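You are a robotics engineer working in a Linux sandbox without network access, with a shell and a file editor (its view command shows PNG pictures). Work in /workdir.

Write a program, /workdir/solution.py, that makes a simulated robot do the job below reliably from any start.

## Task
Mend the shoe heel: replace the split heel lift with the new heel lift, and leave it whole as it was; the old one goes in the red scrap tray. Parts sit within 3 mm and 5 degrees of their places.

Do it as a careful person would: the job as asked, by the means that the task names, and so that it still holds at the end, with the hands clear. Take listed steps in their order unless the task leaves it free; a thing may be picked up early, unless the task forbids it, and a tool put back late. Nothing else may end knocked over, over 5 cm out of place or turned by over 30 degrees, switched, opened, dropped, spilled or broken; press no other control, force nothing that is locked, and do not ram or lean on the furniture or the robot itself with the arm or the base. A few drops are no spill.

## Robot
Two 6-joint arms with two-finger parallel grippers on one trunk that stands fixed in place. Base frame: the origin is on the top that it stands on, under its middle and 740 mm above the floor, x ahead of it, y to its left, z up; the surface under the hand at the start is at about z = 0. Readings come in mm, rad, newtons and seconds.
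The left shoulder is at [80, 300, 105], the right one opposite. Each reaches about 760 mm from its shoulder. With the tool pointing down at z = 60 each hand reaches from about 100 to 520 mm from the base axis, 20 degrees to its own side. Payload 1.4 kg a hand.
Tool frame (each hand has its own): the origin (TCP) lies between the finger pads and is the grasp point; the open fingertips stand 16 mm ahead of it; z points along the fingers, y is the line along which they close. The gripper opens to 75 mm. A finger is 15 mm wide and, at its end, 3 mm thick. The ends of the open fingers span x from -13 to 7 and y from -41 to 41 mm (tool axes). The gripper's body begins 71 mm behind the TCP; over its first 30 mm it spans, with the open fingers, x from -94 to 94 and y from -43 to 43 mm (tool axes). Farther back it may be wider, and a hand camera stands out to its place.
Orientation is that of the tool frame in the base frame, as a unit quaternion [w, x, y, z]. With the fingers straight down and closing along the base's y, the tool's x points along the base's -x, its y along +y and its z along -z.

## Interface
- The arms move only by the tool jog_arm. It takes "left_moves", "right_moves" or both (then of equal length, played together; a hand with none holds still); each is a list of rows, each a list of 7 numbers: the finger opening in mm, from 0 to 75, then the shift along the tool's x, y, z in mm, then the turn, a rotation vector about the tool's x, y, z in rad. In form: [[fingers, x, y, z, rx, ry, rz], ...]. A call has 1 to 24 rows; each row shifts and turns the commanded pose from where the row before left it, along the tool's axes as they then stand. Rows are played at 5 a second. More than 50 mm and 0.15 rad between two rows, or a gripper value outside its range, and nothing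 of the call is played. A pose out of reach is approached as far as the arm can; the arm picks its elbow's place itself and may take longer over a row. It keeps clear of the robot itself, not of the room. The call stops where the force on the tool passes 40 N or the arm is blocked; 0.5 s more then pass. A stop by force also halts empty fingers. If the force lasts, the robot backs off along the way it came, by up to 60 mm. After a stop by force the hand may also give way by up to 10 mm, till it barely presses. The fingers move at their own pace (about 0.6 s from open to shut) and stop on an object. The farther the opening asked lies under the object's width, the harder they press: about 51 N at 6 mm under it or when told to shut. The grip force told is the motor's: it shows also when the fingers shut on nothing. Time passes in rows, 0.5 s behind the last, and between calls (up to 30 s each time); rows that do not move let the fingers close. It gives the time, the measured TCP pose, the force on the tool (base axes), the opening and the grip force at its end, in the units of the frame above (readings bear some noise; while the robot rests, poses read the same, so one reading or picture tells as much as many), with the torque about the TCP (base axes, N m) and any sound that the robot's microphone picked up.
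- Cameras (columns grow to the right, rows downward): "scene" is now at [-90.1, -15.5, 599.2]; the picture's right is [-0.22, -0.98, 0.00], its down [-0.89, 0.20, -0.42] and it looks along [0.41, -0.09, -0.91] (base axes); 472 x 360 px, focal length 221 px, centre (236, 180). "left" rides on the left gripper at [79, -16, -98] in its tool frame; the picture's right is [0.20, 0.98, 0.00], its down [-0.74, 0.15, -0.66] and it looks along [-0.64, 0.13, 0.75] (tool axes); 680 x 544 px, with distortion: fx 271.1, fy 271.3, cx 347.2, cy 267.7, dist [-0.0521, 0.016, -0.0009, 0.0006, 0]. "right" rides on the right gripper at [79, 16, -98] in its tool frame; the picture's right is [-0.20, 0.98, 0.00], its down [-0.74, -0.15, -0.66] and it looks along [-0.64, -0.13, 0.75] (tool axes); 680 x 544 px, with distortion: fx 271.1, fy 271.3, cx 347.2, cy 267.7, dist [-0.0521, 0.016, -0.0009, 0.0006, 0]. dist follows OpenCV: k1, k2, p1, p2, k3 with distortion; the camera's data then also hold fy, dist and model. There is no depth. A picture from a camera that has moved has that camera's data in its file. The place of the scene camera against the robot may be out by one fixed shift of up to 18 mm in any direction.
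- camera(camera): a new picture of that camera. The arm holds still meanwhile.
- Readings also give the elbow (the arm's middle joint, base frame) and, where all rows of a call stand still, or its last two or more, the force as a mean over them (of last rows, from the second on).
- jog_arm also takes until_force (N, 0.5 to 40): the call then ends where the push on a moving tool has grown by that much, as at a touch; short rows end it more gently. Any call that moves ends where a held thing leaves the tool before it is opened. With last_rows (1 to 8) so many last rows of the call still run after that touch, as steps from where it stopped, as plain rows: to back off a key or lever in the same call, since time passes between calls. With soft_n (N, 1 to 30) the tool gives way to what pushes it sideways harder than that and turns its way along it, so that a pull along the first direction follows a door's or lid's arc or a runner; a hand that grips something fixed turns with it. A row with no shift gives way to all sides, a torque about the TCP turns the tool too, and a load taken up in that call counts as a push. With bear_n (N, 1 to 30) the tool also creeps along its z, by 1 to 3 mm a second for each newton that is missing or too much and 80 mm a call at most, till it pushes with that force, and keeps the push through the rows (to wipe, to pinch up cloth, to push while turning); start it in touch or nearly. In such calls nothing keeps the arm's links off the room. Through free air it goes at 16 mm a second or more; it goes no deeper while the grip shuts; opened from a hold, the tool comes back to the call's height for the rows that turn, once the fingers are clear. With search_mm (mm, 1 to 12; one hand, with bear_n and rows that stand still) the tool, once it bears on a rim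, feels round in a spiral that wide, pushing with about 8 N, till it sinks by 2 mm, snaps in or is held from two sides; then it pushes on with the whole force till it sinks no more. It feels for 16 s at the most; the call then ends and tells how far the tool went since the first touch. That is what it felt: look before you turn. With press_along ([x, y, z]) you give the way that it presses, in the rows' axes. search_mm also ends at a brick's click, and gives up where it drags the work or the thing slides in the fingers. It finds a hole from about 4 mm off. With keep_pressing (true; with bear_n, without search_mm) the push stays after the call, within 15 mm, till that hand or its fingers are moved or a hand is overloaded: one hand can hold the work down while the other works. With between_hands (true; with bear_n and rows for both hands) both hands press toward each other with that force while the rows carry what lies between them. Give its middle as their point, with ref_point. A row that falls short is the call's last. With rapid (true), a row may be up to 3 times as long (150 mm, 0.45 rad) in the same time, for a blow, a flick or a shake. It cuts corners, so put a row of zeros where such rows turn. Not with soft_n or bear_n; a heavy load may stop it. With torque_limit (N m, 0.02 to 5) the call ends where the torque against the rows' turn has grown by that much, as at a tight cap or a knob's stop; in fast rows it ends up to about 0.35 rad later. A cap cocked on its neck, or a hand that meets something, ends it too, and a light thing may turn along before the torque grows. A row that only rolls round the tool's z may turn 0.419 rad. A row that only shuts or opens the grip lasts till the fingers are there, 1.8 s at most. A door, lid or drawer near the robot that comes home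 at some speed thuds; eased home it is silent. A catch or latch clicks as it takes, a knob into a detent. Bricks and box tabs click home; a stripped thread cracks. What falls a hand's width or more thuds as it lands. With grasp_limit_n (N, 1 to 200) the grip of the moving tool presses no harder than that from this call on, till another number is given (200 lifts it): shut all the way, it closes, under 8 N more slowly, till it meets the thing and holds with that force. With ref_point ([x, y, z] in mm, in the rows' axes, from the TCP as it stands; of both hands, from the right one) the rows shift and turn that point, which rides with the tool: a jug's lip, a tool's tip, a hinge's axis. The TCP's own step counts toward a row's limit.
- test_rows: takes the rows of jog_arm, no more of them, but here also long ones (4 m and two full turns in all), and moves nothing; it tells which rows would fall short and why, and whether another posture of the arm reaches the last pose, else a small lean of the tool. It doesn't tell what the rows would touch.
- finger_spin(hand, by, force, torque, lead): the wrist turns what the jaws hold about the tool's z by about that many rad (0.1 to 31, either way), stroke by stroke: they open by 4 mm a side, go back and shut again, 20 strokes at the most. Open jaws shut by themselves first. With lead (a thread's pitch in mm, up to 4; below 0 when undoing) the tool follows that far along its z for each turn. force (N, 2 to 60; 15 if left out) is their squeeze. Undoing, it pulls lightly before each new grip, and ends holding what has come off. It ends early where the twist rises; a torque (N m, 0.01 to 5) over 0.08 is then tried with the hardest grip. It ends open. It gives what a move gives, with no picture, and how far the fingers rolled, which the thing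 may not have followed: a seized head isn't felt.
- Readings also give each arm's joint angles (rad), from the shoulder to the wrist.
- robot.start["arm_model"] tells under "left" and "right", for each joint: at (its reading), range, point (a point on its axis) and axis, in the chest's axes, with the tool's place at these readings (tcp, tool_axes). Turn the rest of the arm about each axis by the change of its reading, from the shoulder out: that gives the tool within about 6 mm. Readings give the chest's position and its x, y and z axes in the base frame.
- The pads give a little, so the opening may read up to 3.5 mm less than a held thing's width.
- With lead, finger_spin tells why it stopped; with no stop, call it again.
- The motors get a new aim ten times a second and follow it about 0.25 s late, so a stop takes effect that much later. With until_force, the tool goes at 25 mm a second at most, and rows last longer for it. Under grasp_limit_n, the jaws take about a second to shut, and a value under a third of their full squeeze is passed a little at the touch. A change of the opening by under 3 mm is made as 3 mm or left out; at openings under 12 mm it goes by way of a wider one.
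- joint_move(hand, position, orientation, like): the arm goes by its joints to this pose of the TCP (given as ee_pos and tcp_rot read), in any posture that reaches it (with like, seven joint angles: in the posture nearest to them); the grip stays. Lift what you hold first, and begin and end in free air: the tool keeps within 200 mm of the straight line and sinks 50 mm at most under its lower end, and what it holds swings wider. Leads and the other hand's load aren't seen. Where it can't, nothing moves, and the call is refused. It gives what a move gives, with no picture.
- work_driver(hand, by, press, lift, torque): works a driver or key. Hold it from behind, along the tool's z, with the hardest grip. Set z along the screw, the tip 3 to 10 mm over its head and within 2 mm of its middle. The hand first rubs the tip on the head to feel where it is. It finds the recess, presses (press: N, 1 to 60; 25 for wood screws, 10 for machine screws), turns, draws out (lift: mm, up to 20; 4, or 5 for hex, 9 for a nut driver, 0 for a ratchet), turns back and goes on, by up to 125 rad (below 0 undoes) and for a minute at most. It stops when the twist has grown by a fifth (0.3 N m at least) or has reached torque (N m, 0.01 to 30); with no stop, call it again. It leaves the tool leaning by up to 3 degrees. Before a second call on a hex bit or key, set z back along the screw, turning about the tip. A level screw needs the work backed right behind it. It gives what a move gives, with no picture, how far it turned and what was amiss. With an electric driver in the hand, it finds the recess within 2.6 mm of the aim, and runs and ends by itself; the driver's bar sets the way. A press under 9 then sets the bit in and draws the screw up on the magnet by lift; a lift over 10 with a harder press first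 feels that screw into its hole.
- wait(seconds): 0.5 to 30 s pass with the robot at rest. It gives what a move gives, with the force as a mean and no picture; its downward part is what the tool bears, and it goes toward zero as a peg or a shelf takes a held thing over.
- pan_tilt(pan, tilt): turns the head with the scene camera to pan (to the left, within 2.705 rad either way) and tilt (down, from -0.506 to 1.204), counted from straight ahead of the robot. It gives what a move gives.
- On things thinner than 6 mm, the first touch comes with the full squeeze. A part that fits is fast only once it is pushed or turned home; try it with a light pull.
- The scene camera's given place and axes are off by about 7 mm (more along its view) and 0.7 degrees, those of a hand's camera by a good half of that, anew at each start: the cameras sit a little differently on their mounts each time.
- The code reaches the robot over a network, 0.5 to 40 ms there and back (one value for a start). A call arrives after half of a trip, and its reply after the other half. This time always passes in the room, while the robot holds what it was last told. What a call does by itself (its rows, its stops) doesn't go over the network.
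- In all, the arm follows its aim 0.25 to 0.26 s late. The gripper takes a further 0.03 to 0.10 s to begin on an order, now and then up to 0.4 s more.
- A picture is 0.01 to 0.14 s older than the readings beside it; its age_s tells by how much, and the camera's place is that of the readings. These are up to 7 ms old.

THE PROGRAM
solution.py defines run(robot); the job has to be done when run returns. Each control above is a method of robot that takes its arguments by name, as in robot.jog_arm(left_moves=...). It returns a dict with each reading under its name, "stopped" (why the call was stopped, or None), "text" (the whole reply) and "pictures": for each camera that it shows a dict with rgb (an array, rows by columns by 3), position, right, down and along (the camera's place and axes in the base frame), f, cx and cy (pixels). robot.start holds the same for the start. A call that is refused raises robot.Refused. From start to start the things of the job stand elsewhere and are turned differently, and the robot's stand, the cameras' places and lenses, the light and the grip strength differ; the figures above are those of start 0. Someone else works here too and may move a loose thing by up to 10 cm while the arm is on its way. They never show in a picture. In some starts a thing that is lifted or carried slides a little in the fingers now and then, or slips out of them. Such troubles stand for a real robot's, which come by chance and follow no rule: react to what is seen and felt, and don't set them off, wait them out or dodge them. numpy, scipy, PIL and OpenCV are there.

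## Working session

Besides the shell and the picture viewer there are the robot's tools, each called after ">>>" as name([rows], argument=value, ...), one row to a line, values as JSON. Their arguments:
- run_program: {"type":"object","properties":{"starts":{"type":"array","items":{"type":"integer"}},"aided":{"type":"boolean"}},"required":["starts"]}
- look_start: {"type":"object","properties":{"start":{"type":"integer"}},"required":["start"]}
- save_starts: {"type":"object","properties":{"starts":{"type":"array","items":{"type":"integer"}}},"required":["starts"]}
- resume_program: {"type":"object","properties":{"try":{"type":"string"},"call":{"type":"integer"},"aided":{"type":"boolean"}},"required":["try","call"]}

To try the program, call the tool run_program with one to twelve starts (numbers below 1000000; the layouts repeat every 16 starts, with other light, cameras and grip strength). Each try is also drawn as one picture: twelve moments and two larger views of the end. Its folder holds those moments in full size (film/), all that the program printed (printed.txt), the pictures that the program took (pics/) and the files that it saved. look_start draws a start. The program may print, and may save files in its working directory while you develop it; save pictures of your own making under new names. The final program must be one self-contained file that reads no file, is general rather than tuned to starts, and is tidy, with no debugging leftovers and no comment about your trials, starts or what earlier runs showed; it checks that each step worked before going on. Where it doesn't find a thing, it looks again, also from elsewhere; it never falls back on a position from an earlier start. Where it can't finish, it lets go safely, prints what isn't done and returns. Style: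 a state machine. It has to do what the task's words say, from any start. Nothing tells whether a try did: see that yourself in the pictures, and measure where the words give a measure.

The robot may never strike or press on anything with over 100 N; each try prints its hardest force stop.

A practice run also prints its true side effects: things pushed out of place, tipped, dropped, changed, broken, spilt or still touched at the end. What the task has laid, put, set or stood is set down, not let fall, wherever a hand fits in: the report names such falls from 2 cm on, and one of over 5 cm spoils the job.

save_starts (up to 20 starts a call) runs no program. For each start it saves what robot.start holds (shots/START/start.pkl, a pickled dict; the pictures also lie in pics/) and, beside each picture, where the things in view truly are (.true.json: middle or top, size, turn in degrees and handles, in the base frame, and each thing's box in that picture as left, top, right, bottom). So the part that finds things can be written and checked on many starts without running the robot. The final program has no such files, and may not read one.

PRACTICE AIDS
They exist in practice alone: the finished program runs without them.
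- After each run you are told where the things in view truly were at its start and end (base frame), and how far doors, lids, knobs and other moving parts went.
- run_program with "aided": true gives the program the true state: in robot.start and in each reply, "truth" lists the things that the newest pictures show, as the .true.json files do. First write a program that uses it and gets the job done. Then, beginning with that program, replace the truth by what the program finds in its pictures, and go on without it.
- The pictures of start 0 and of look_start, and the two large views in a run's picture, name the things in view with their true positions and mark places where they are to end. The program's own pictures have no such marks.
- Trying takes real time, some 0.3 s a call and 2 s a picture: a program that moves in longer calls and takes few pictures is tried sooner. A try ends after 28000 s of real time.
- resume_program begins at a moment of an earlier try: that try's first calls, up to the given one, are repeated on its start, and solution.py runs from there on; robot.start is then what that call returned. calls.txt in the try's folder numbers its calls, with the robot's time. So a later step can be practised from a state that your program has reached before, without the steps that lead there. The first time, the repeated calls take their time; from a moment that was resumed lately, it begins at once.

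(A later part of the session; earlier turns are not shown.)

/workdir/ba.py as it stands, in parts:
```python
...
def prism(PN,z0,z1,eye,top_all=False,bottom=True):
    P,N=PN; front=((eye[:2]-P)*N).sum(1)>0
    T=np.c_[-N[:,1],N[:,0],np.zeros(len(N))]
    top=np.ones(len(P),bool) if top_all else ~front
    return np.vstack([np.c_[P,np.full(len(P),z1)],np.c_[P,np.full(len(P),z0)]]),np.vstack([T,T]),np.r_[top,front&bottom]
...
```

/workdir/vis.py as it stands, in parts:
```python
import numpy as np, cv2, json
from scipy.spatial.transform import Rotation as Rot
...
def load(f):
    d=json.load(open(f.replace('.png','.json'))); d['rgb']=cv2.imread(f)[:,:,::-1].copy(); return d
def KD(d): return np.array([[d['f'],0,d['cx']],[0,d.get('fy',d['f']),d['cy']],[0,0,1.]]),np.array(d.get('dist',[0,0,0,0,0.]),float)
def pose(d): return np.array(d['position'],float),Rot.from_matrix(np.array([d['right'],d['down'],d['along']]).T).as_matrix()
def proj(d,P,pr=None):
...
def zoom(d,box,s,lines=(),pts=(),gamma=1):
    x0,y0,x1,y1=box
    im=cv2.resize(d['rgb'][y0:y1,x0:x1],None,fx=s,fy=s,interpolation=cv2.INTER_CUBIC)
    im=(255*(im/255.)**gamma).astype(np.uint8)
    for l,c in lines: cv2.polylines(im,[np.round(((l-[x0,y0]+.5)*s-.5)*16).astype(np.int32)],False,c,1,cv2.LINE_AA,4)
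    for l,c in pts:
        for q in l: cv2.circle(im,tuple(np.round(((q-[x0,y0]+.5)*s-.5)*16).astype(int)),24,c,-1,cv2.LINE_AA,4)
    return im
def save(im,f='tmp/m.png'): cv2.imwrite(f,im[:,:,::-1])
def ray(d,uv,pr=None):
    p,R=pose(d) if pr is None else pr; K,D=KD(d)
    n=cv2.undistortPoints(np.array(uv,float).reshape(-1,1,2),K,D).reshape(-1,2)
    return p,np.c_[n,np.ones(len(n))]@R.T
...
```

>>> run_program(starts=[0,9], aided=true)

```text
start 0: the program ran to its end; ended at 23 s after 29 calls; force stops 0; side effects: none; picture: runs/009_start0/film.png
truly, at the start (base frame, mm): new heel lift middle [407.0, 247.0, 6.0], turned 49.0 degrees; sound heel lift middle [250.0, 71.0, 120.0], turned -90.0 degrees; rubber heel tip middle [250.0, 70.0, 132.0], turned -90.0 degrees; split heel lift middle [250.0, 71.0, 108.0], turned -90.0 degrees; red scrap tray top [320.0, -300.0, 4.0], turned -90.0 degrees; red scrap tray middle [320.0, -300.0, 15.0], turned -90.0 degrees; narrow heel lift middle [312.0, 350.0, 22.0], turned 0.0 degrees; lift board middle [310.0, 300.0, 8.0], turned -90.0 degrees; leaflet middle [608.0, 265.0, 133.0], turned -88.0 degrees; mended loafer middle [578.0, -387.0, 44.0], turned -82.0 degrees; mended loafer middle [682.0, -373.0, 44.0], turned -82.0 degrees
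truly, at the end (base frame, mm): new heel lift middle [407.0, 247.0, 6.0], turned 49.0 degrees; sound heel lift middle [250.0, 71.0, 120.0], turned -90.0 degrees; rubber heel tip middle [250.0, 70.0, 132.0], turned -90.0 degrees; split heel lift middle [250.0, 71.0, 108.0], turned -90.0 degrees; red scrap tray top [320.0, -300.0, 4.0], turned -90.0 degrees; leaflet middle [608.0, 265.0, 133.0], turned -88.0 degrees; lift board middle [310.0, 300.0, 8.0], turned -90.0 degrees; narrow heel lift middle [312.0, 350.0, 22.0], turned 0.0 degrees; red scrap tray middle [320.0, -300.0, 15.0], turned -90.0 degrees
grip 74.9 0.1 [152.7 524.8 105.8] [-0.6, 0.1, 1.4]
grip 74.9 0.0 [ 153.3 -524.9  104.9] [0.3, -0.2, 1.1]
grip 49.9 0.1 [152.5 524.3 105.5] [0.2, 0.6, 1.0]
grip 49.9 0.1 [ 153.2 -524.7  104.7] [0.4, 1.0, 0.8]
grip 25.0 0.0 [152.2 524.2 105.4] [0.1, 0.1, 0.3]
grip 25.0 0.1 [ 153.  -524.6  104.5] [-0.5, 0.3, 1.3]
grip 0.0 39.1 [152.4 523.9 105.2] [-0.6, 0.3, 0.9]
grip 0.0 38.9 [ 152.8 -524.7  104.5] [-0.1, 0.8, 0.4]
grip 74.9 0.0 [329.6 298.5 169. ] [1.6, -0.7, 1.8]
grip 74.9 0.1 [ 329.4 -297.1  170.7] [1.8, 0.1, 2.0]
grip 19.8 0.1 [398.7 128.1 215.7] [-1.8, 1.4, -1.1]

start 9: the program ran to its end; ended at 24 s after 29 calls; force stops 0; side effects: none; picture: runs/009_start9/film.png
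truly, at the start (base frame, mm): new heel lift middle [215.0, 220.0, 6.0], turned -91.0 degrees; sound heel lift middle [250.0, 21.0, 120.0], turned -90.0 degrees; rubber heel tip middle [250.0, 20.0, 132.0], turned -90.0 degrees; split heel lift middle [250.0, 21.0, 108.0], turned -90.0 degrees; red scrap tray top [320.0, -350.0, 4.0], turned -90.0 degrees; narrow heel lift middle [312.0, 300.0, 22.0], turned 0.0 degrees; lift board middle [310.0, 250.0, 8.0], turned -90.0 degrees; red scrap tray middle [320.0, -350.0, 15.0], turned -90.0 degrees; leaflet middle [635.0, 338.0, 133.0], turned -87.0 degrees; mended loafer middle [578.0, -437.0, 44.0], turned -82.0 degrees; mended loafer middle [682.0, -423.0, 44.0], turned -82.0 degrees
truly, at the end (base frame, mm): new heel lift middle [215.0, 220.0, 6.0], turned -91.0 degrees; sound heel lift middle [250.0, 21.0, 120.0], turned -90.0 degrees; rubber heel tip middle [250.0, 20.0, 132.0], turned -90.0 degrees; split heel lift middle [250.0, 21.0, 108.0], turned -90.0 degrees; red scrap tray top [320.0, -350.0, 4.0], turned -90.0 degrees; lift board middle [310.0, 250.0, 8.0], turned -90.0 degrees; narrow heel lift middle [312.0, 300.0, 22.0], turned 0.0 degrees; leaflet middle [635.0, 338.0, 133.0], turned -87.0 degrees; red scrap tray middle [320.0, -350.0, 15.0], turned -90.0 degrees
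grip 75.0 0.0 [153.  526.  103.8] [-0.1, -0.6, 0.3]
grip 75.0 0.0 [ 154.  -527.5  104.2] [-0.9, -1.2, 1.6]
grip 50.0 0.1 [152.5 525.9 103.7] [-0.6, -0.6, 0.7]
grip 50.0 0.1 [ 154.4 -526.2  104.4] [-1.1, 0.3, 0.7]
grip 25.1 0.1 [152.8 525.8 103.7] [-1.4, 0.5, 1.1]
grip 25.1 0.0 [ 153.6 -525.4  103.5] [0.2, 0.9, 0.1]
grip 0.0 43.0 [152.9 525.6 103.6] [0.1, 0.3, 0.3]
grip 0.0 42.5 [ 153.4 -525.4  103.5] [-1.0, 0.6, 0.0]
grip 75.0 0.1 [329.1 298.  169.4] [1.7, 0.6, 1.2]
grip 74.8 0.1 [ 325.3 -297.6  162.8] [-0.4, -0.3, -1.3]
grip 19.9 0.0 [399.  128.  215.8] [-1.3, 1.2, -2.3]
```

```bash
cd /workdir; ls runs/009_start0/pics/*.png | sed 's/.*\///' | tr '\n' ' '; python3 -c "
from vis import *
import glob
L=sorted(glob.glob('runs/009_start0/pics/*left.png'));R=sorted(glob.glob('runs/009_start0/pics/*right.png'))
ims=[zoom(load(f),(110,190,590,440),2,gamma=.55) for f in [L[1],R[1],L[3],L[4]]]
ims+=[zoom(load(f),(250,180,490,305),4,gamma=.55)[::-1,::-1] for f in R[-2:]]
save(np.vstack([np.hstack(ims[i:i+2]) for i in (0,2,4)]))
"
```

```text
000_left.png 000_right.png 000_scene.png 007_left.png 009_right.png 011_left.png 013_right.png 016_left.png 018_right.png 020_left.png 022_right.png 031_right.png 033_right.png 
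```

View /workdir/tmp/m.png

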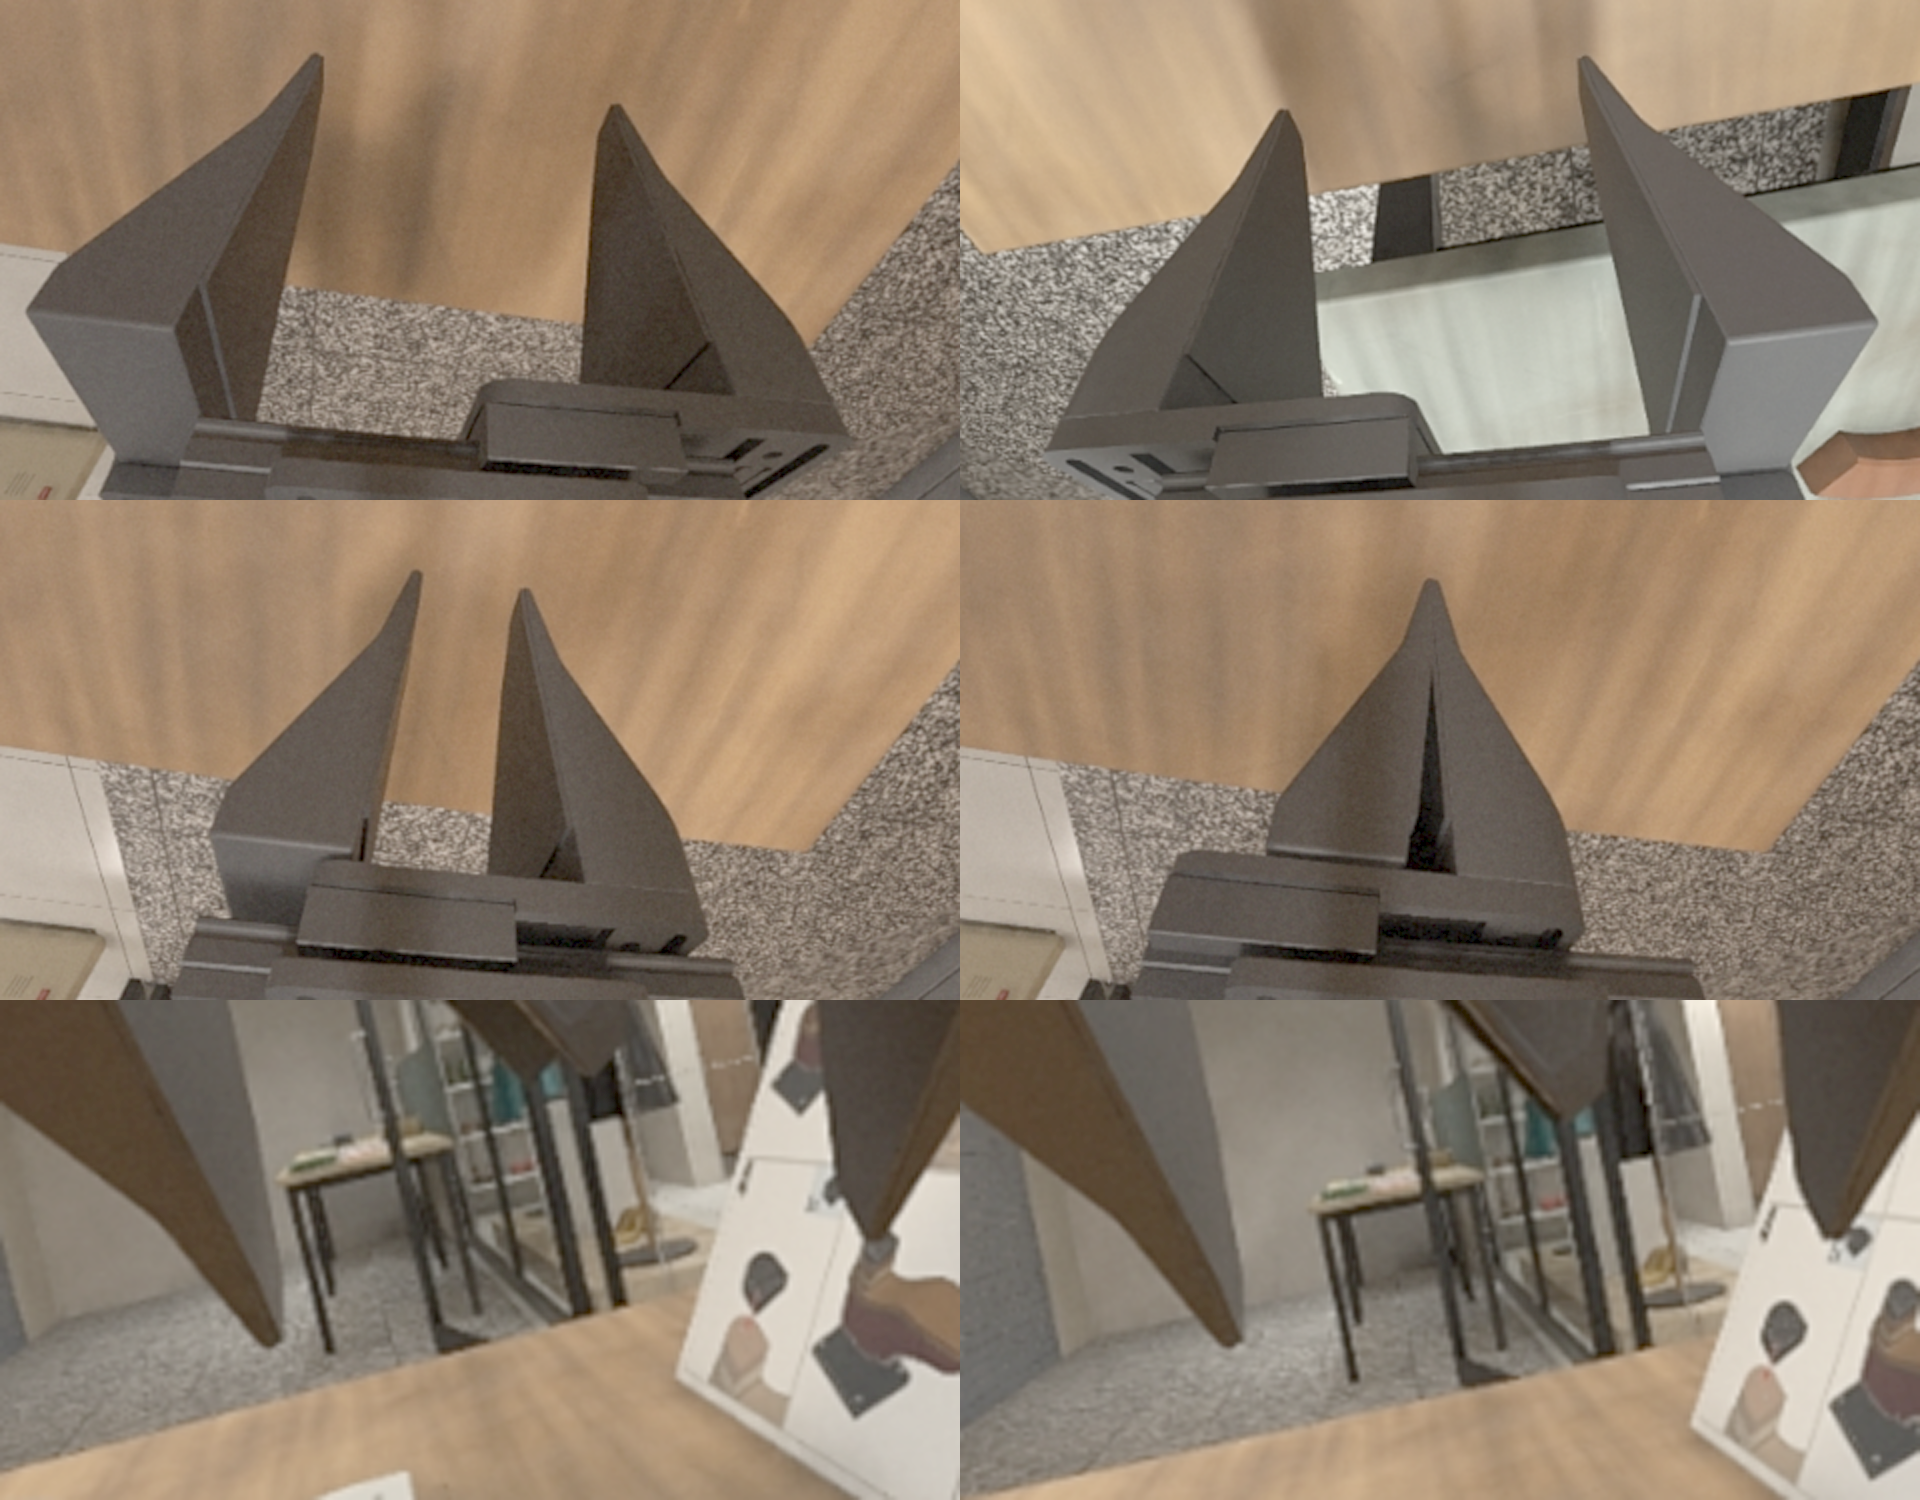

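```bash
mkdir -p /workdir/src; cd /workdir; cat > src/a_geom.py <<'EOF'
from collections import namedtuple

import cv2
import numpy as np

DEG = np.pi / 180
X, Y, Z = np.eye(3)


# ---------------------------------------------------------------- frames

def unit(v):
    return v / np.maximum(np.linalg.norm(v, axis=-1, keepdims=True), 1e-9)


def frame(shift=(0, 0, 0), turn=(0, 0, 0)):
    """A 4 x 4 pose from a shift and a rotation vector."""
    pose = np.eye(4)
    pose[:3, :3] = cv2.Rodrigues(np.array(turn, float))[0]
    pose[:3, 3] = shift
    return pose


def frame_of_axes(origin, x, y, z):
    u, _, vt = np.linalg.svd(np.array([x, y, z], float).T)
    pose = frame(origin)
    pose[:3, :3] = u @ vt
    return pose


def inverse(pose):
    return np.linalg.inv(pose)


def carry(pose, points):
    return np.asarray(points, float) @ pose[:3, :3].T + pose[:3, 3]


def turn_of(matrix):
    return Rotation.from_matrix(matrix[:3, :3]).as_rotvec()


def gap(a, b):
    """Shift and turn that lead from pose a to pose b, in the axes of a."""
    step = inverse(a) @ b
    return np.r_[step[:3, 3], turn_of(step)]


def raised(pose, height):
    return frame(Z * height) @ pose


def heading(pose):
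    return np.arctan2(pose[1, 0], pose[0, 0])


def tilt(pose):
    return np.arccos(np.clip(pose[2, 2], -1, 1))


def level(pose, height):
    """The same place and heading, lying flat at the given height."""
    return frame([*pose[:2, 3], height], Z * heading(pose))


def spread(shift, turn):
    """Standard deviations of a pose: millimetres and degrees in, millimetres and radians out."""
    return np.r_[np.broadcast_to(shift, 3), np.broadcast_to(turn, 3) * DEG]


EOF
sed -i 's/^import numpy as np$/import numpy as np\nfrom scipy.spatial.transform import Rotation/' src/a_geom.py
cat > src/c_fit.py <<'EOF'
# ---------------------------------------------------------------- fitting outlines to pictures

Fit = namedtuple('Fit', 'pose score matched count doubt')


class Shot:
    """A picture with its lens, the camera's pose as read, and its colour gradients."""

    def __init__(self, picture):
        self.rgb = cv2.GaussianBlur(np.asarray(picture['rgb'], np.float32), (0, 0), 0.7)
        self.height, self.width = self.rgb.shape[:2]
        self.focal = np.array([picture['f'], picture.get('fy', picture['f'])], float)
        self.centre = np.array([picture['cx'], picture['cy']], float)
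        self.dist = np.array(picture.get('dist', np.zeros(5)), float)
        self.pose = frame_of_axes(*(picture[key] for key in ('position', 'right', 'down', 'along')))
        light = cv2.GaussianBlur(self.rgb.mean(axis=2), (0, 0), 5)[..., None] + 25
        self.slopes = [cv2.Sobel(self.rgb, -1, *order) / (8 * light) for order in ((1, 0), (0, 1))]
        self.covered = np.zeros((self.height, self.width), np.uint8)

    def project(self, points):
        """Pixels of points given in the camera's frame."""
        flat = np.clip(points[..., :2] / np.maximum(points[..., 2:], 1.0), -3, 3)
        k1, k2, p1, p2, k3 = self.dist
        x, y = flat[..., 0], flat[..., 1]
        r = x * x + y * y
        gain = 1 + r * (k1 + r * (k2 + r * k3))
        bent = np.stack([x * gain + 2 * p1 * x * y + p2 * (r + 2 * x * x),
                         y * gain + 2 * p2 * x * y + p1 * (r + 2 * y * y)], axis=-1)
        return np.where(points[..., 2:] > 1.0, bent * self.focal + self.centre, -1000.0)

    def is_open(self, pixels, border=3):
        """Which pixels lie in the picture and are not covered by the gripper."""
        size = np.array([self.width, self.height])
        inside = ((pixels >= border) & (pixels < size - border)).all(axis=-1)
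        at = np.clip(np.round(pixels), 0, size - 1).astype(int)
        return inside & (self.covered[at[..., 1], at[..., 0]] == 0)

    def colours(self, pixels):
        return sample(self.rgb, pixels)

    def edge_strength(self, pixels, normals, steps):
        """How clearly an edge with the given normal and colour step shows at rows of pixels."""
        du, dv = (sample(slope, pixels) for slope in self.slopes)
        nu, nv = normals[:, None, :1], normals[:, None, 1:]
        across, along = du * nu + dv * nv, dv * nu - du * nv
        signed = np.einsum('nkc,nc->nk', across, steps)
        strength = np.where(steps.any(axis=1)[:, None], signed, np.linalg.norm(across, axis=2))
        return np.maximum(strength - 0.5 * np.linalg.norm(along, axis=2), 0)


def sample(image, pixels):
    where = np.asarray(pixels, np.float32)
    rows = where.reshape(len(where), -1, 2)
    values = cv2.remap(image, rows, None, cv2.INTER_LINEAR, borderMode=cv2.BORDER_REPLICATE)
    return values.reshape(where.shape[:-1] + image.shape[2:])


def clarity(strength):
    return strength ** 2 / (strength ** 2 + 0.03 ** 2)


def behind(eye, points, solid):
    """Which points a convex solid, given by its planes, hides from the eye."""
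    start = solid[:, :3] @ eye - solid[:, 3] + 0.4
    rate = (points - eye) @ solid[:, :3].T
    crossing = -start / np.where(np.abs(rate) < 1e-9, 1e-9, rate)
    enters = np.where(rate < 0, crossing, 0).max(axis=1)
    leaves = np.where(rate >= 0, crossing, 1).min(axis=1)
    return enters < np.minimum(leaves, 1)


class Outline:
    """The edges of a model that a picture can show when the model is near a given pose."""

    def __init__(self, shot, model, pose):
        self.shot = shot
        eye = inverse(pose)[:3, 3]
        edges, solids = model(eye)
        outward = unit(np.cross(edges[:, 0:3] - eye, edges[:, 3:6]))
        edges[:, 0:3] += outward * edges[:, 9:10]
        self.keep = shot.is_open(shot.project(carry(pose, edges[:, 0:3])))
        for solid in solids:
            self.keep &= ~behind(eye, edges[:, 0:3], solid)
        edges = edges[self.keep]
        self.points, self.tangents, self.steps = edges[:, 0:3], edges[:, 3:6], edges[:, 6:9]

    def place(self, pose):
        """Pixels and outward normals of the edge points."""
        pixels = self.shot.project(carry(pose, self.points))
        ahead = unit(self.shot.project(carry(pose, self.points + 0.1 * self.tangents)) - pixels)
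        return pixels, np.c_[-ahead[:, 1], ahead[:, 0]]

    def motion(self, pose, pixels):
        """How the pixels move with a small shift and turn of the model."""
        moves = [np.broadcast_to(axis, self.points.shape) for axis in (X, Y, Z)]
        moves += [np.cross(axis, self.points) for axis in (X, Y, Z)]
        moved = self.shot.project(carry(pose, self.points + 1e-4 * np.array(moves)))
        return (moved - pixels).transpose(1, 2, 0) / 1e-4

    def clarities(self, pose):
        pixels, normals = self.place(pose)
        near = pixels[:, None] + np.array([-0.5, 0, 0.5])[:, None] * normals[:, None]
        return clarity(self.shot.edge_strength(near, normals, self.steps).max(axis=1))

    def offsets(self, pixels, normals, reach):
        """Distance along each normal to the best edge in reach, and how clear that edge is."""
        away = np.arange(-reach - 0.5, reach + 0.6, 0.5)
        line = pixels[:, None] + away[:, None] * normals[:, None]
        strength = self.shot.edge_strength(line, normals, self.steps)
        left, middle, right = strength[:, :-2], strength[:, 1:-1], strength[:, 2:]
        peaks = np.where((middle > left) & (middle >= right), middle, 0)
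        best = (np.sqrt(peaks) * np.exp(-(away[1:-1] / reach) ** 2)).argmax(axis=1)
        pick = np.arange(len(best)), best
        curve = np.minimum(left[pick] - 2 * middle[pick] + right[pick], -1e-9)
        fine = np.clip(0.25 * (left[pick] - right[pick]) / curve, -0.25, 0.25)
        return away[1:-1][best] + fine, clarity(peaks[pick])

    def likely_starts(self, guess, sigma, reach, count):
        """Poses that put the outline on the best matching shifts in the picture."""
        pixels, normals = self.place(guess)
        line = np.arange(-reach, reach + 1, 1.5)
        shifts = np.stack(np.meshgrid(line, line), axis=-1).reshape(-1, 2)
        strength = self.shot.edge_strength(pixels[:, None] + shifts, normals, self.steps)
        votes = cv2.GaussianBlur(clarity(strength).mean(axis=0).reshape(len(line), -1), (0, 0), 0.8)
        peaks = np.where(votes == cv2.dilate(votes, np.ones((3, 3))), votes, 0).ravel()
        motion = self.motion(guess, pixels).reshape(-1, 6)
        solver = np.linalg.solve(motion.T @ motion + np.diag(sigma ** -2.0), motion.T)
        steps = [solver @ np.tile(shifts[i], len(pixels)) for i in np.argsort(-peaks)[:count]]
        return [guess @ frame(step[:3], step[3:]) for step in steps]

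    def refine(self, pose, guess, sigma, reaches):
        """Pull the outline onto the picture's edges; gives the pose and its standard deviations."""
        prior = np.diag(sigma ** -2.0)
        for reach in reaches:
            pixels, normals = self.place(pose)
            offset, clear = self.offsets(pixels, normals, reach)
            motion = np.einsum('nd,ndk->nk', normals, self.motion(pose, pixels))
            step, scale = np.zeros(6), 0.3 * reach
            for _ in range(3):
                weight = clear / (scale ** 2 + (offset - motion @ step) ** 2) / 3
                firmness = motion.T @ (motion * weight[:, None]) + prior
                step = np.linalg.solve(firmness, motion.T @ (weight * offset) - prior @ gap(guess, pose))
            pose = pose @ frame(step[:3], step[3:])
        return pose, np.sqrt(np.diag(np.linalg.inv(firmness)))


def fit_model(shot, model, guess, sigma, reach, tries=8):
    """The model's pose in the camera's frame near a guess, or None if too little of it is in view."""
    outline = Outline(shot, model, guess)
    if len(outline.points) < 20:
        return None
    starts = [guess] + outline.likely_starts(guess, sigma, reach, 3)
    outline = Outline(shot, model, starts[1])
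    if len(outline.points) < 20:
        return None

    def merit(pose):
        return outline.clarities(pose).sum() - 0.7 * np.sum((gap(guess, pose) / sigma) ** 2)

    best = max((outline.refine(start, guess, sigma, (7, 5, 3, 2))[0] for start in starts), key=merit)
    dice = np.random.default_rng(0)
    for _ in range(tries):
        step = dice.normal(size=6) * np.minimum(sigma, spread(2.5, 3.0))
        other = outline.refine(best @ frame(step[:3], step[3:]), guess, sigma, (7, 5, 3, 2))[0]
        best = max(best, other, key=merit)
    outline = Outline(shot, model, best)
    if len(outline.points) < 20:
        return None
    pose, doubt = outline.refine(best, guess, sigma, (2, 1.5, 1.5))
    clear = outline.clarities(pose)
    return Fit(pose, clear.mean(), np.mean(clear > 0.4), len(clear), doubt)


EOF
cat > src/b_model.py <<'EOF'
# ---------------------------------------------------------------- shapes
# An edge point is a row: place, tangent, expected colour step outward (zero: any), rounding radius.
# A part's origin is on its underside between its holes; x runs to its straight front, z up.
# The stand's origin is on the heel seat between the pins, with the same axes.

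Part = namedtuple('Part', 'name length width height holes')
TIP = Part('rubber heel tip', 56.0, 54.0, 11.0, False)
SOUND = Part('sound heel lift', 57.0, 56.0, 12.0, True)
SPLIT = Part('split heel lift', 58.0, 58.0, 12.0, True)
NEW = Part('new heel lift', 58.0, 58.0, 12.0, True)
NARROW = Part('narrow heel lift', 53.0, 48.0, 12.0, True)
G = dict(front=26.0, pin=12.0, pr=2.0, hr=2.6, sL=59.0, sW=60.0, sH=6.0, pa=-35.0, pb=97.0, pc=57.0, ph=12.0, rho=2.5,
         b0=-25.0, b1=87.0, by=46.0, bz=14.5, br=4.8, L1=58.0, W1=58.0, L2=57.0, W2=56.0, L3=56.0, W3=54.0, H3=11.0, tz=102.0)
ANY = np.zeros(3)
DARK_INSIDE = unit(np.ones(3))
GREY_ON_WOOD = unit(np.array([1.0, 0.45, 0.0]))


def edge_rows(flat, normals, height, step=ANY, radius=0.0):
    """Edge points along a level outline given by its points and outward normals."""
    one = np.ones(len(flat))
    return np.c_[flat, height * one, -normals[:, 1], normals[:, 0], 0 * one, np.outer(one, step), radius * one]


def heel_shape(length, width):
    """Points and outward normals round a heel lift."""
    half = width / 2
    centre = G['front'] - length + half
    across, along = np.linspace(-0.92, 0.92, 14) * half, np.linspace(centre + 2, G['front'] - 2, 7)
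    angle = np.linspace(92, 268, 24) * DEG
    rays = np.c_[np.cos(angle), np.sin(angle)]
    flat = np.vstack([np.c_[np.full(14, G['front']), across], np.c_[along[::-1], np.full(7, half)],
                      rays * half + [centre, 0], np.c_[along, np.full(7, -half)]])
    return flat, np.vstack([np.tile([1, 0], (14, 1)), np.tile([0, 1], (7, 1)), rays, np.tile([0, -1], (7, 1))])


def ring_shape(x, y, radius):
    angle = np.arange(8) * 45 * DEG
    rays = np.c_[np.cos(angle), np.sin(angle)]
    return rays * radius + [x, y], rays


def box_shape(back, front, half, count=16):
    along, across = np.linspace(back + 7, front - 7, count), np.linspace(7 - half, half - 7, count)
    one = np.ones(count)
    flat = np.vstack([np.c_[front * one, across], np.c_[along, half * one],
                      np.c_[back * one, across], np.c_[along, -half * one]])
    return flat, np.repeat([[1, 0], [0, 1], [-1, 0], [0, -1]], count, axis=0)


def facing(shape, eye):
    flat, normals = shape
    return (unit(eye[:2] - flat) * normals).sum(axis=1)


def solid_of(shape, bottom, top, pose=np.eye(4)):
    """The planes (normal, distance) round an upright prism."""
    flat, normals = shape
    planes = np.vstack([np.c_[normals, np.zeros(len(flat)), (flat * normals).sum(axis=1)],
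                        [0, 0, 1, top], [0, 0, -1, -bottom]])
    normals = planes[:, :3] @ pose[:3, :3].T
    return np.c_[normals, planes[:, 3] + normals @ pose[:3, 3]]


def hole_edges(height):
    return [edge_rows(*ring_shape(x, 0, G['hr']), height, DARK_INSIDE) for x in (-G['pin'], G['pin'])]


def part_model(part, solids=()):
    """A loose part: its upper rim, its holes and the near side of its lower rim."""
    shape = heel_shape(part.length, part.width)

    def model(eye):
        edges = [edge_rows(*shape, part.height), edge_rows(*shape, 0.0)[facing(shape, eye) > 0.2]]
        return np.vstack(edges + (hole_edges(part.height) if part.holes else [])), list(solids)
    return model


def pin_edges(eye, bottom):
    heights = np.arange(bottom + 2, 25.0, 2.5)
    return [np.array([[x, 0, z, 0, 0, way, *ANY, G['pr']] for z in heights])
            for x in (-G['pin'], G['pin']) for way in (-1, 1)]


def stand_model(stack, solids=(), eye0=None):
    """The stand's plate and bolts, the heel seat, the parts stacked on it and the pins."""
    def model(eye):
        e = eye if eye0 is None else eye0
        rho, table = G['rho'], -G['tz']
        plate = box_shape(G['pa'] + rho, G['pb'] - rho, G['pc'] - rho)
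        near = facing(plate, e) > 0
        edges = [edge_rows(*plate, table + rho, GREY_ON_WOOD, rho)[near],
                 edge_rows(*plate, table + G['ph'] - rho, GREY_ON_WOOD, rho)[~near]]
        edges += [edge_rows(*ring_shape(x, y, G['br']), table + G['bz'], -DARK_INSIDE)
                  for x in (G['b0'], G['b1']) for y in (-G['by'], G['by'])]
        seat = heel_shape(G['sL'], G['sW'])
        side = facing(seat, e)
        edges.append(edge_rows(*seat, -G['sH'], DARK_INSIDE)[side > 0.1])
        shoe = box_shape(-36.0, 250.0, 37.0, 2)
        hiding = [solid_of(shoe, -75.0, -G['sH'] - 0.5), solid_of(seat, -G['sH'], 0.0)]
        if not stack:
            edges += [edge_rows(*seat, 0.0, DARK_INSIDE)[side < -0.05], edge_rows(*seat, 0.0)[side > 0.3]]
        height = 0.0
        for k, part in enumerate(stack):
            shape = heel_shape(G['L%d' % (k + 1)], G['W%d' % (k + 1)])
            h = G['H3'] if k == 2 else 12.0
            edges.append(edge_rows(*shape, height)[facing(shape, e) > 0.2])
            hiding.append(solid_of(shape, height, height + h))
            height += h
        if stack:
            edges.append(edge_rows(*shape, height))
        if len(stack) < 2:
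            edges += pin_edges(e, height)
        return np.vstack(edges), hiding + list(solids)
    return model


EOF
cat > ba2.py <<'EOF'
import glob, pickle, sys
for f in ('a_geom','b_model','c_fit'): exec(open(f'src/{f}.py').read())
import vis
from scipy.optimize import least_squares
from scipy.sparse import lil_matrix
def prep(f):
    d=vis.load(f); s=Shot(d); s.d=d; s.name=f
    for p in [[(268,210),(120,340),(150,544),(300,544),(240,400)],[(415,238),(395,420),(400,544),(545,544),(540,405)],[(120,378),(540,378),(540,544),(120,544)]]:
        p=np.array(p)
        if 'right' in f: p[:,0]=690-p[:,0]
        cv2.fillPoly(s.covered,[p],1)
    s.covered=cv2.dilate(s.covered,np.ones((7,7)))
    return s
W=frame([250,68,102],[0,0,-90*DEG])
A=[SPLIT,SOUND,TIP]
D=[(prep(f'runs/008_start0/pics/{n}.png'),0) for n in ['084_left','087_left','089_left','091_left','093_left','095_left','098_left','100_left','102_left','106_right','108_right','110_right','112_right']]
D+=[(prep(f'runs/008_start0/pics/{n}.png'),1) for n in ['055_left','057_left','060_left']]+[(prep('runs/007_start0/pics/049_left.png'),1)]
D+=[(prep(f'runs/007_start0/pics/{n}_left.png'),3) for n in ['011','019']]+[(prep('runs/004_start0/pics/004_left.png'),3)]+[(prep(f'runs/003_start0/pics/{n}_left.png'),3) for n in ['011','013']]
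keys=list(G); g0=np.array([G[k] for k in keys]); g=g0.copy(); n=len(keys)
sg=np.array([.02 if k in('W1','L1') else .3 if k in ('L2','W2','L3','W3','H3','tz') else 4 for k in keys])
import time
for rnd in range(3):
    t=time.time()
    F=[fit_model(s,stand_model(A[:k]),inverse(s.pose)@W,spread(6,2.5),24) for s,k in D]
    print('fit time',(time.time()-t)/len(D))
    T=[f.pose for f in F]
    for reach in (3,2,1.5):
        M=[]
        for (s,k),P in zip(D,T):
            o=Outline(s,stand_model(A[:k]),P); px,nr=o.place(P); off,cl=o.offsets(px,nr,reach); M.append((o.keep,px+off[:,None]*nr,nr,np.sqrt(cl),inverse(P)[:3,3]))
        def res(v):
            G.update(zip(keys,v[:n])); out=[]
            for i,((s,k),P,(keep,q,nr,w,e)) in enumerate(zip(D,T,M)):
                x=v[n+6*i:n+6*i+6]; P=P@frame(x[:3],x[3:]/100)
                E=stand_model(A[:k],eye0=e)(e)[0]
                if len(E)!=len(keep): out.append(np.zeros(len(q))); continue
                E=E[keep]; pts=E[:,:3]+unit(np.cross(E[:,:3]-e,E[:,3:6]))*E[:,9:]
                out.append(((s.project(carry(P,pts))-q)*nr).sum(1)*w)
            return np.concatenate(out)
        v=np.r_[g,np.zeros(6*len(D))]; r0=res(v); J=np.zeros((len(r0),len(v))); cnt=np.cumsum([0]+[len(m[1]) for m in M])
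        for j in range(n):
            u=v.copy();u[j]+=1e-5;J[:,j]=(res(u)-r0)/1e-5
        for j in range(6):
            u=v.copy();u[n+j::6]+=1e-5;c=(res(u)-r0)/1e-5
            for i in range(len(D)): J[cnt[i]:cnt[i+1],n+6*i+j]=c[cnt[i]:cnt[i+1]]
        pr=np.r_[1/sg**2,np.full(6*len(D),1/100)]; d=np.zeros(len(v))
        for it in range(6):
            w=1/((.25*reach)**2+(r0+J@d)**2)/3; H=J.T@(J*w[:,None])+np.diag(pr); d=-np.linalg.solve(H,J.T@(w*r0)+pr*np.r_[g-g0,np.zeros(6*len(D))])
        g=g+d[:n]; G.update(zip(keys,g)); T=[P@frame(d[n+6*i:n+6*i+3],d[n+6*i+3:n+6*i+6]/100) for i,P in enumerate(T)]
    print(np.median(np.abs(r0)).round(3),{k:round(float(x),2) for k,x in G.items()})
ims=[]
for (s,k),P,f in zip(D,T,F):
    e=gap(W,s.pose@P); print(s.name[-22:],e[:3],e[3:]/DEG,round(f.score,2),round(f.matched,2),f.count,f.doubt[:3],f.doubt[3:]/DEG)
for i in (1,4,5,10,14,18):
    s,k=D[i];o=Outline(s,stand_model(A[:k]),T[i]);px=o.place(T[i])[0];c=o.clarities(T[i])>.4;ims.append(vis.zoom(s.d,(240,30,460,250),3,pts=[(px[c],(0,255,0)),(px[~c],(255,0,255))],gamma=.7)[::-1,::-1])
vis.save(np.vstack([np.hstack(ims[:3]),np.hstack(ims[3:])]))
EOF
time python3 ba2.py
```

```text
fit time 0.06991376660086891
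0.178 {'front': 27.14, 'pin': 12.08, 'pr': 1.98, 'hr': 2.6, 'sL': 59.21, 'sW': 60.24, 'sH': 5.28, 'pa': -41.2, 'pb': 98.9, 'pc': 60.02, 'ph': 10.29, 'rho': 3.84, 'b0': -28.26, 'b1': 85.86, 'by': 47.09, 'bz': 13.31, 'br': 4.73, 'L1': 58.0, 'W1': 58.0, 'L2': 57.49, 'W2': 56.04, 'L3': 56.19, 'W3': 54.03, 'H3': 11.53, 'tz': 102.06}
fit time 0.06918157230723988
0.168 {'front': 27.15, 'pin': 12.09, 'pr': 1.96, 'hr': 2.6, 'sL': 59.22, 'sW': 60.34, 'sH': 5.3, 'pa': -41.33, 'pb': 98.82, 'pc': 60.12, 'ph': 9.98, 'rho': 3.73, 'b0': -28.35, 'b1': 85.78, 'by': 47.14, 'bz': 13.19, 'br': 4.73, 'L1': 58.0, 'W1': 58.0, 'L2': 57.49, 'W2': 56.04, 'L3': 56.16, 'W3': 54.05, 'H3': 11.53, 'tz': 102.08}
fit time 0.06970334053039551
0.167 {'front': 27.16, 'pin': 12.08, 'pr': 1.98, 'hr': 2.6, 'sL': 59.22, 'sW': 60.25, 'sH': 5.29, 'pa': -41.21, 'pb': 98.87, 'pc': 60.03, 'ph': 10.29, 'rho': 3.84, 'b0': -28.27, 'b1': 85.84, 'by': 47.09, 'bz': 13.31, 'br': 4.73, 'L1': 58.0, 'W1': 58.0, 'L2': 57.5, 'W2': 56.05, 'L3': 56.2, 'W3': 54.03, 'H3': 11.52, 'tz': 102.06}
art0/pics/084_left.png [ 6.74 -2.92 -0.92] [-1.16 -1.99 -0.6 ] 0.94 0.97 159 [0.21 0.08 0.3 ] [0.08 0.1  0.12]
art0/pics/087_left.png [ 6.37 -3.11 -1.66] [-1.18 -1.97 -1.01] 0.93 0.96 161 [0.2  0.07 0.28] [0.07 0.09 0.12]
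art0/pics/089_left.png [ 2.66 -3.67 -2.96] [-1.61 -1.56 -0.89] 0.89 0.94 154 [0.12 0.07 0.32] [0.08 0.08 0.12]
art0/pics/091_left.png [ 8.74 -1.48  1.44] [-0.55 -2.26 -1.15] 0.95 0.99 156 [0.26 0.09 0.22] [0.07 0.11 0.13]
art0/pics/093_left.png [ 3.33 -0.4  -2.5 ] [-1.16 -1.36 -0.54] 0.94 0.98 160 [0.12 0.13 0.28] [0.09 0.08 0.12]
art0/pics/095_left.png [ 0.1   0.43 -2.71] [-1.48 -1.3   0.14] 0.89 0.96 143 [0.1  0.18 0.34] [0.11 0.12 0.14]
art0/pics/098_left.png [ 1.79  2.82 -2.2 ] [-0.99 -1.28 -0.65] 0.88 0.94 118 [0.09 0.25 0.32] [0.18 0.18 0.39]
art0/pics/100_left.png [ 3.43 -5.84 -3.7 ] [-2.1  -1.9  -1.44] 0.94 0.99 154 [0.17 0.11 0.36] [0.1  0.09 0.13]
art0/pics/102_left.png [-1.25  0.37 -2.87] [-1.5  -1.4   0.05] 0.85 0.88 149 [0.15 0.16 0.39] [0.13 0.13 0.15]
rt0/pics/106_right.png [-9.83  5.13  4.04] [ 0.55  1.04 -0.12] 0.83 0.85 114 [0.74 0.15 0.6 ] [0.16 0.26 0.35]
rt0/pics/108_right.png [-10.62   1.93   4.66] [0.52 1.26 0.12] 0.85 0.88 116 [0.66 0.11 0.49] [0.19 0.36 0.29]
rt0/pics/110_right.png [-7.35  4.56  4.34] [ 0.32  0.83 -1.08] 0.92 0.96 127 [0.2  0.18 0.29] [0.12 0.14 0.23]
rt0/pics/112_right.png [-4.23  2.03  1.73] [-0.12  0.22  0.1 ] 0.92 0.95 146 [0.17 0.16 0.31] [0.1  0.12 0.12]
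art0/pics/055_left.png [ 1.27 -3.97 -2.31] [-1.44 -1.38 -0.79] 0.92 0.97 154 [0.11 0.07 0.29] [0.08 0.07 0.12]
art0/pics/057_left.png [ 0.22  0.58 -2.38] [-1.09 -1.51  0.36] 0.95 1.0 138 [0.09 0.14 0.3 ] [0.09 0.11 0.13]
art0/pics/060_left.png [ 4.75 -0.75 -2.38] [-0.97 -1.88 -1.91] 0.96 0.99 162 [0.1  0.14 0.27] [0.09 0.08 0.11]
art0/pics/049_left.png [ 5.99 -2.84 -1.23] [-1.17 -2.19 -0.86] 0.93 0.98 163 [0.17 0.08 0.27] [0.08 0.08 0.12]
art0/pics/011_left.png [ 5.87 -2.83 -1.13] [-1.22 -2.13 -0.84] 0.96 0.99 177 [0.14 0.07 0.22] [0.07 0.07 0.12]
art0/pics/019_left.png [ 5.09 -2.09 -1.4 ] [-1.24 -2.11 -0.72] 0.95 0.98 176 [0.13 0.07 0.16] [0.06 0.07 0.12]
art0/pics/004_left.png [ 7.75 -3.58 -1.  ] [-1.1  -2.06 -0.93] 0.92 0.93 180 [0.17 0.08 0.22] [0.07 0.07 0.12]
art0/pics/011_left.png [ 4.06 -4.82 -2.12] [-1.52 -1.88 -1.02] 0.88 0.93 147 [0.37 0.11 0.43] [0.1  0.14 0.22]
art0/pics/013_left.png [ 3.43 -3.66 -3.34] [-1.74 -1.72 -0.62] 0.97 0.99 161 [0.11 0.07 0.17] [0.07 0.07 0.15]
real	0m11.106s
user	0m11.501s
sys	0m0.730s
```

View /workdir/tmp/m.png

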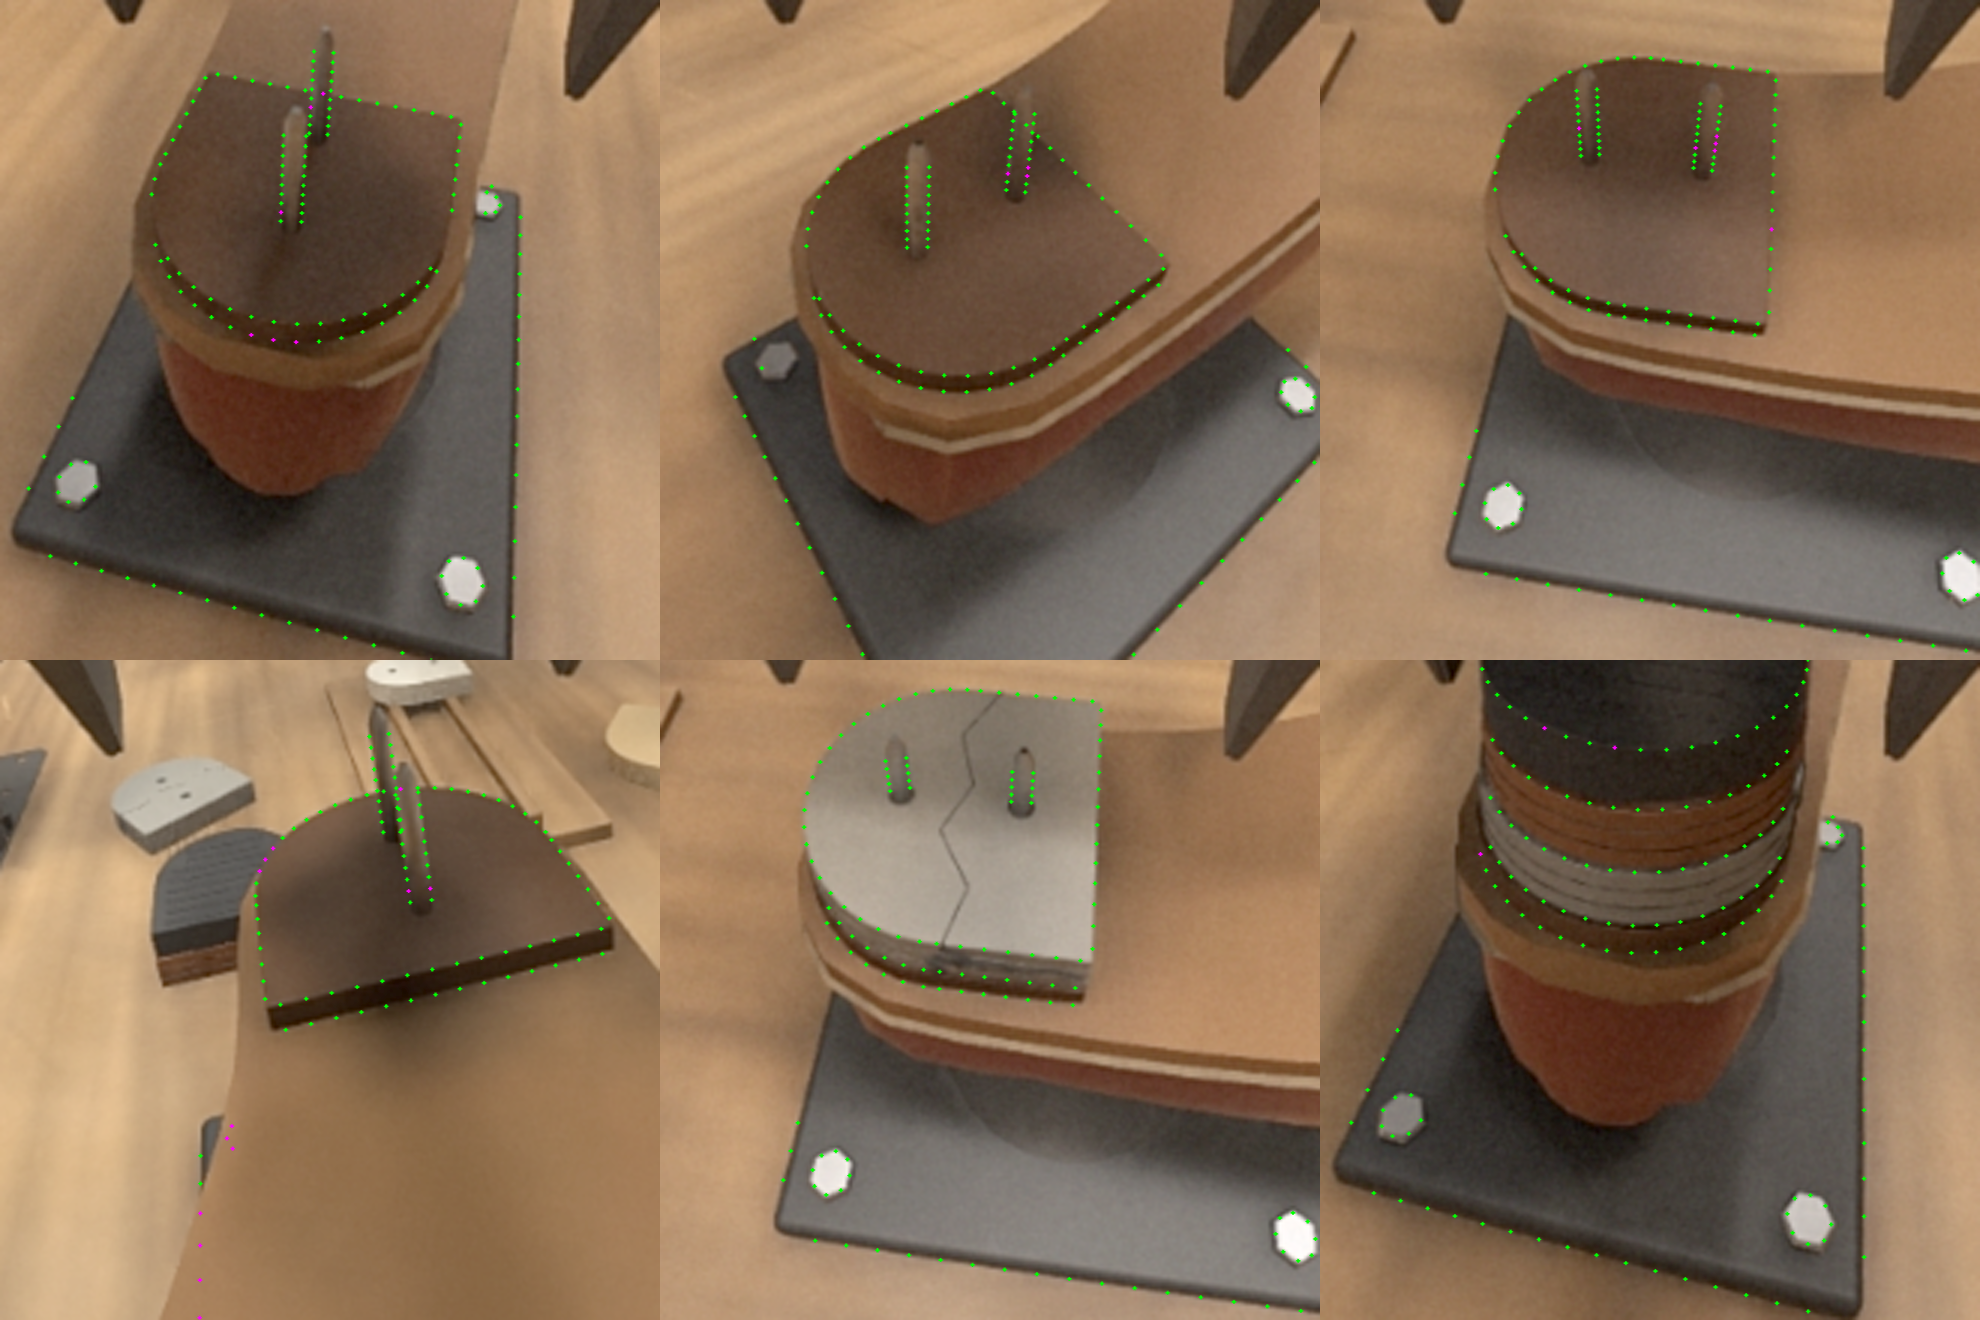

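```bash
cd /workdir; cat > ba3.py <<'EOF'
import glob, pickle, sys
for f in ('a_geom','b_model','c_fit'): exec(open(f'src/{f}.py').read())
import vis
np.set_printoptions(precision=2,suppress=True)
def tool(st,h):
    q=st[h+'_tcp_rot']; return frame(st[h+'_ee_pos'],Rotation.from_quat([*q[1:],q[0]]).as_rotvec())
M={}
for h in ('left','right'):
    v=[]
    for s in range(16):
        st=pickle.load(open(f'shots/{s}/start.pkl','rb')); T=inverse(tool(st,h))@Shot(st['pictures'][h]).pose; v.append(np.r_[T[:3,3],turn_of(T)])
    v=np.array(v); M[h]=frame(v.mean(0)[:3],v.mean(0)[3:]); print(h,v.mean(0)[:3],v.mean(0)[3:].round(4).tolist(),v.std(0)[:3],v.std(0)[3:]/DEG)
d=vis.load('runs/009_start0/pics/007_left.png')
def tri(a,b,sg):
    A=np.zeros((3,3));B=np.zeros(3)
    for q,o in ((a,75),(b,25)):
        p,v=vis.ray(d,[np.array(q)/2+[110,190]-.25],(M['left'][:3,3],M['left'][:3,:3]));v=unit(v[0]);p=p-[0,sg*o/2,0];K=np.eye(3)-np.outer(v,v);A+=K;B+=K@p
    return np.linalg.solve(A,B)
for n,a,b in [('a1',(315,54),(413,71)),('a2',(323,57),(422,73)),('a3',(322,95),(419,108)),('a5',(255,120),(380,135)),('a6',(55,267),(228,290)),('a7',(27,312),(212,332)),('a8',(175,328),(350,345))]: print(n,tri(a,b,-1))
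for n,a,b in [('b1',(620,104),(528,89)),('b2',(612,105),(520,90)),('b3',(598,138),(510,124)),('b5',(667,178),(560,162)),('b6',(795,325),(675,325)),('b7',(850,440),(707,425)),('b8',(735,395),(583,382)),('b9',(490,380),(320,362))]: print(n,tri(a,b,1))
def ony(a,y):
    p,v=vis.ray(d,[np.array(a)/2+[110,190]-.25],(M['left'][:3,3],M['left'][:3,:3]));return p+v[0]*(y-p[1])/v[0,1]
print(ony((258,418),-37.5),ony((583,382),37.5),ony((598,138),37.5),ony((612,105),37.5))
EOF
python3 ba3.py
```

```text
left [ 78.67 -16.48 -97.82] [-0.5994, -0.4875, 1.304] [0.51 0.64 0.16] [0.07 0.07 0.07]
right [ 78.6   16.37 -98.32] [-0.5146, -0.6329, 1.6899] [0.16 0.24 0.19] [0.09 0.08 0.07]
a1 [ 1.9  -4.34 21.86]
a2 [ 2.59 -2.   20.3 ]
a3 [-6.33 -1.3  16.95]
a5 [  6.23  -8.86 -11.62]
a6 [  4.33 -26.62 -50.22]
a7 [  3.56 -26.74 -57.13]
a8 [  2.77  -7.22 -56.29]
b1 [ 5.08  0.21 18.12]
b2 [ 4.27 -1.68 18.25]
b3 [-6.77 -1.58 17.92]
b5 [  6.28   4.84 -10.34]
b6 [  2.2   23.61 -44.12]
b7 [  4.08  22.21 -64.32]
b8 [  6.19   2.38 -59.89]
b9 [  2.93 -35.98 -59.28]
[-41.17 -37.5  -50.46] [-46.1   37.5  -32.57] [-9.28 37.5  21.46] [ 2.01 37.5  22.08]
```

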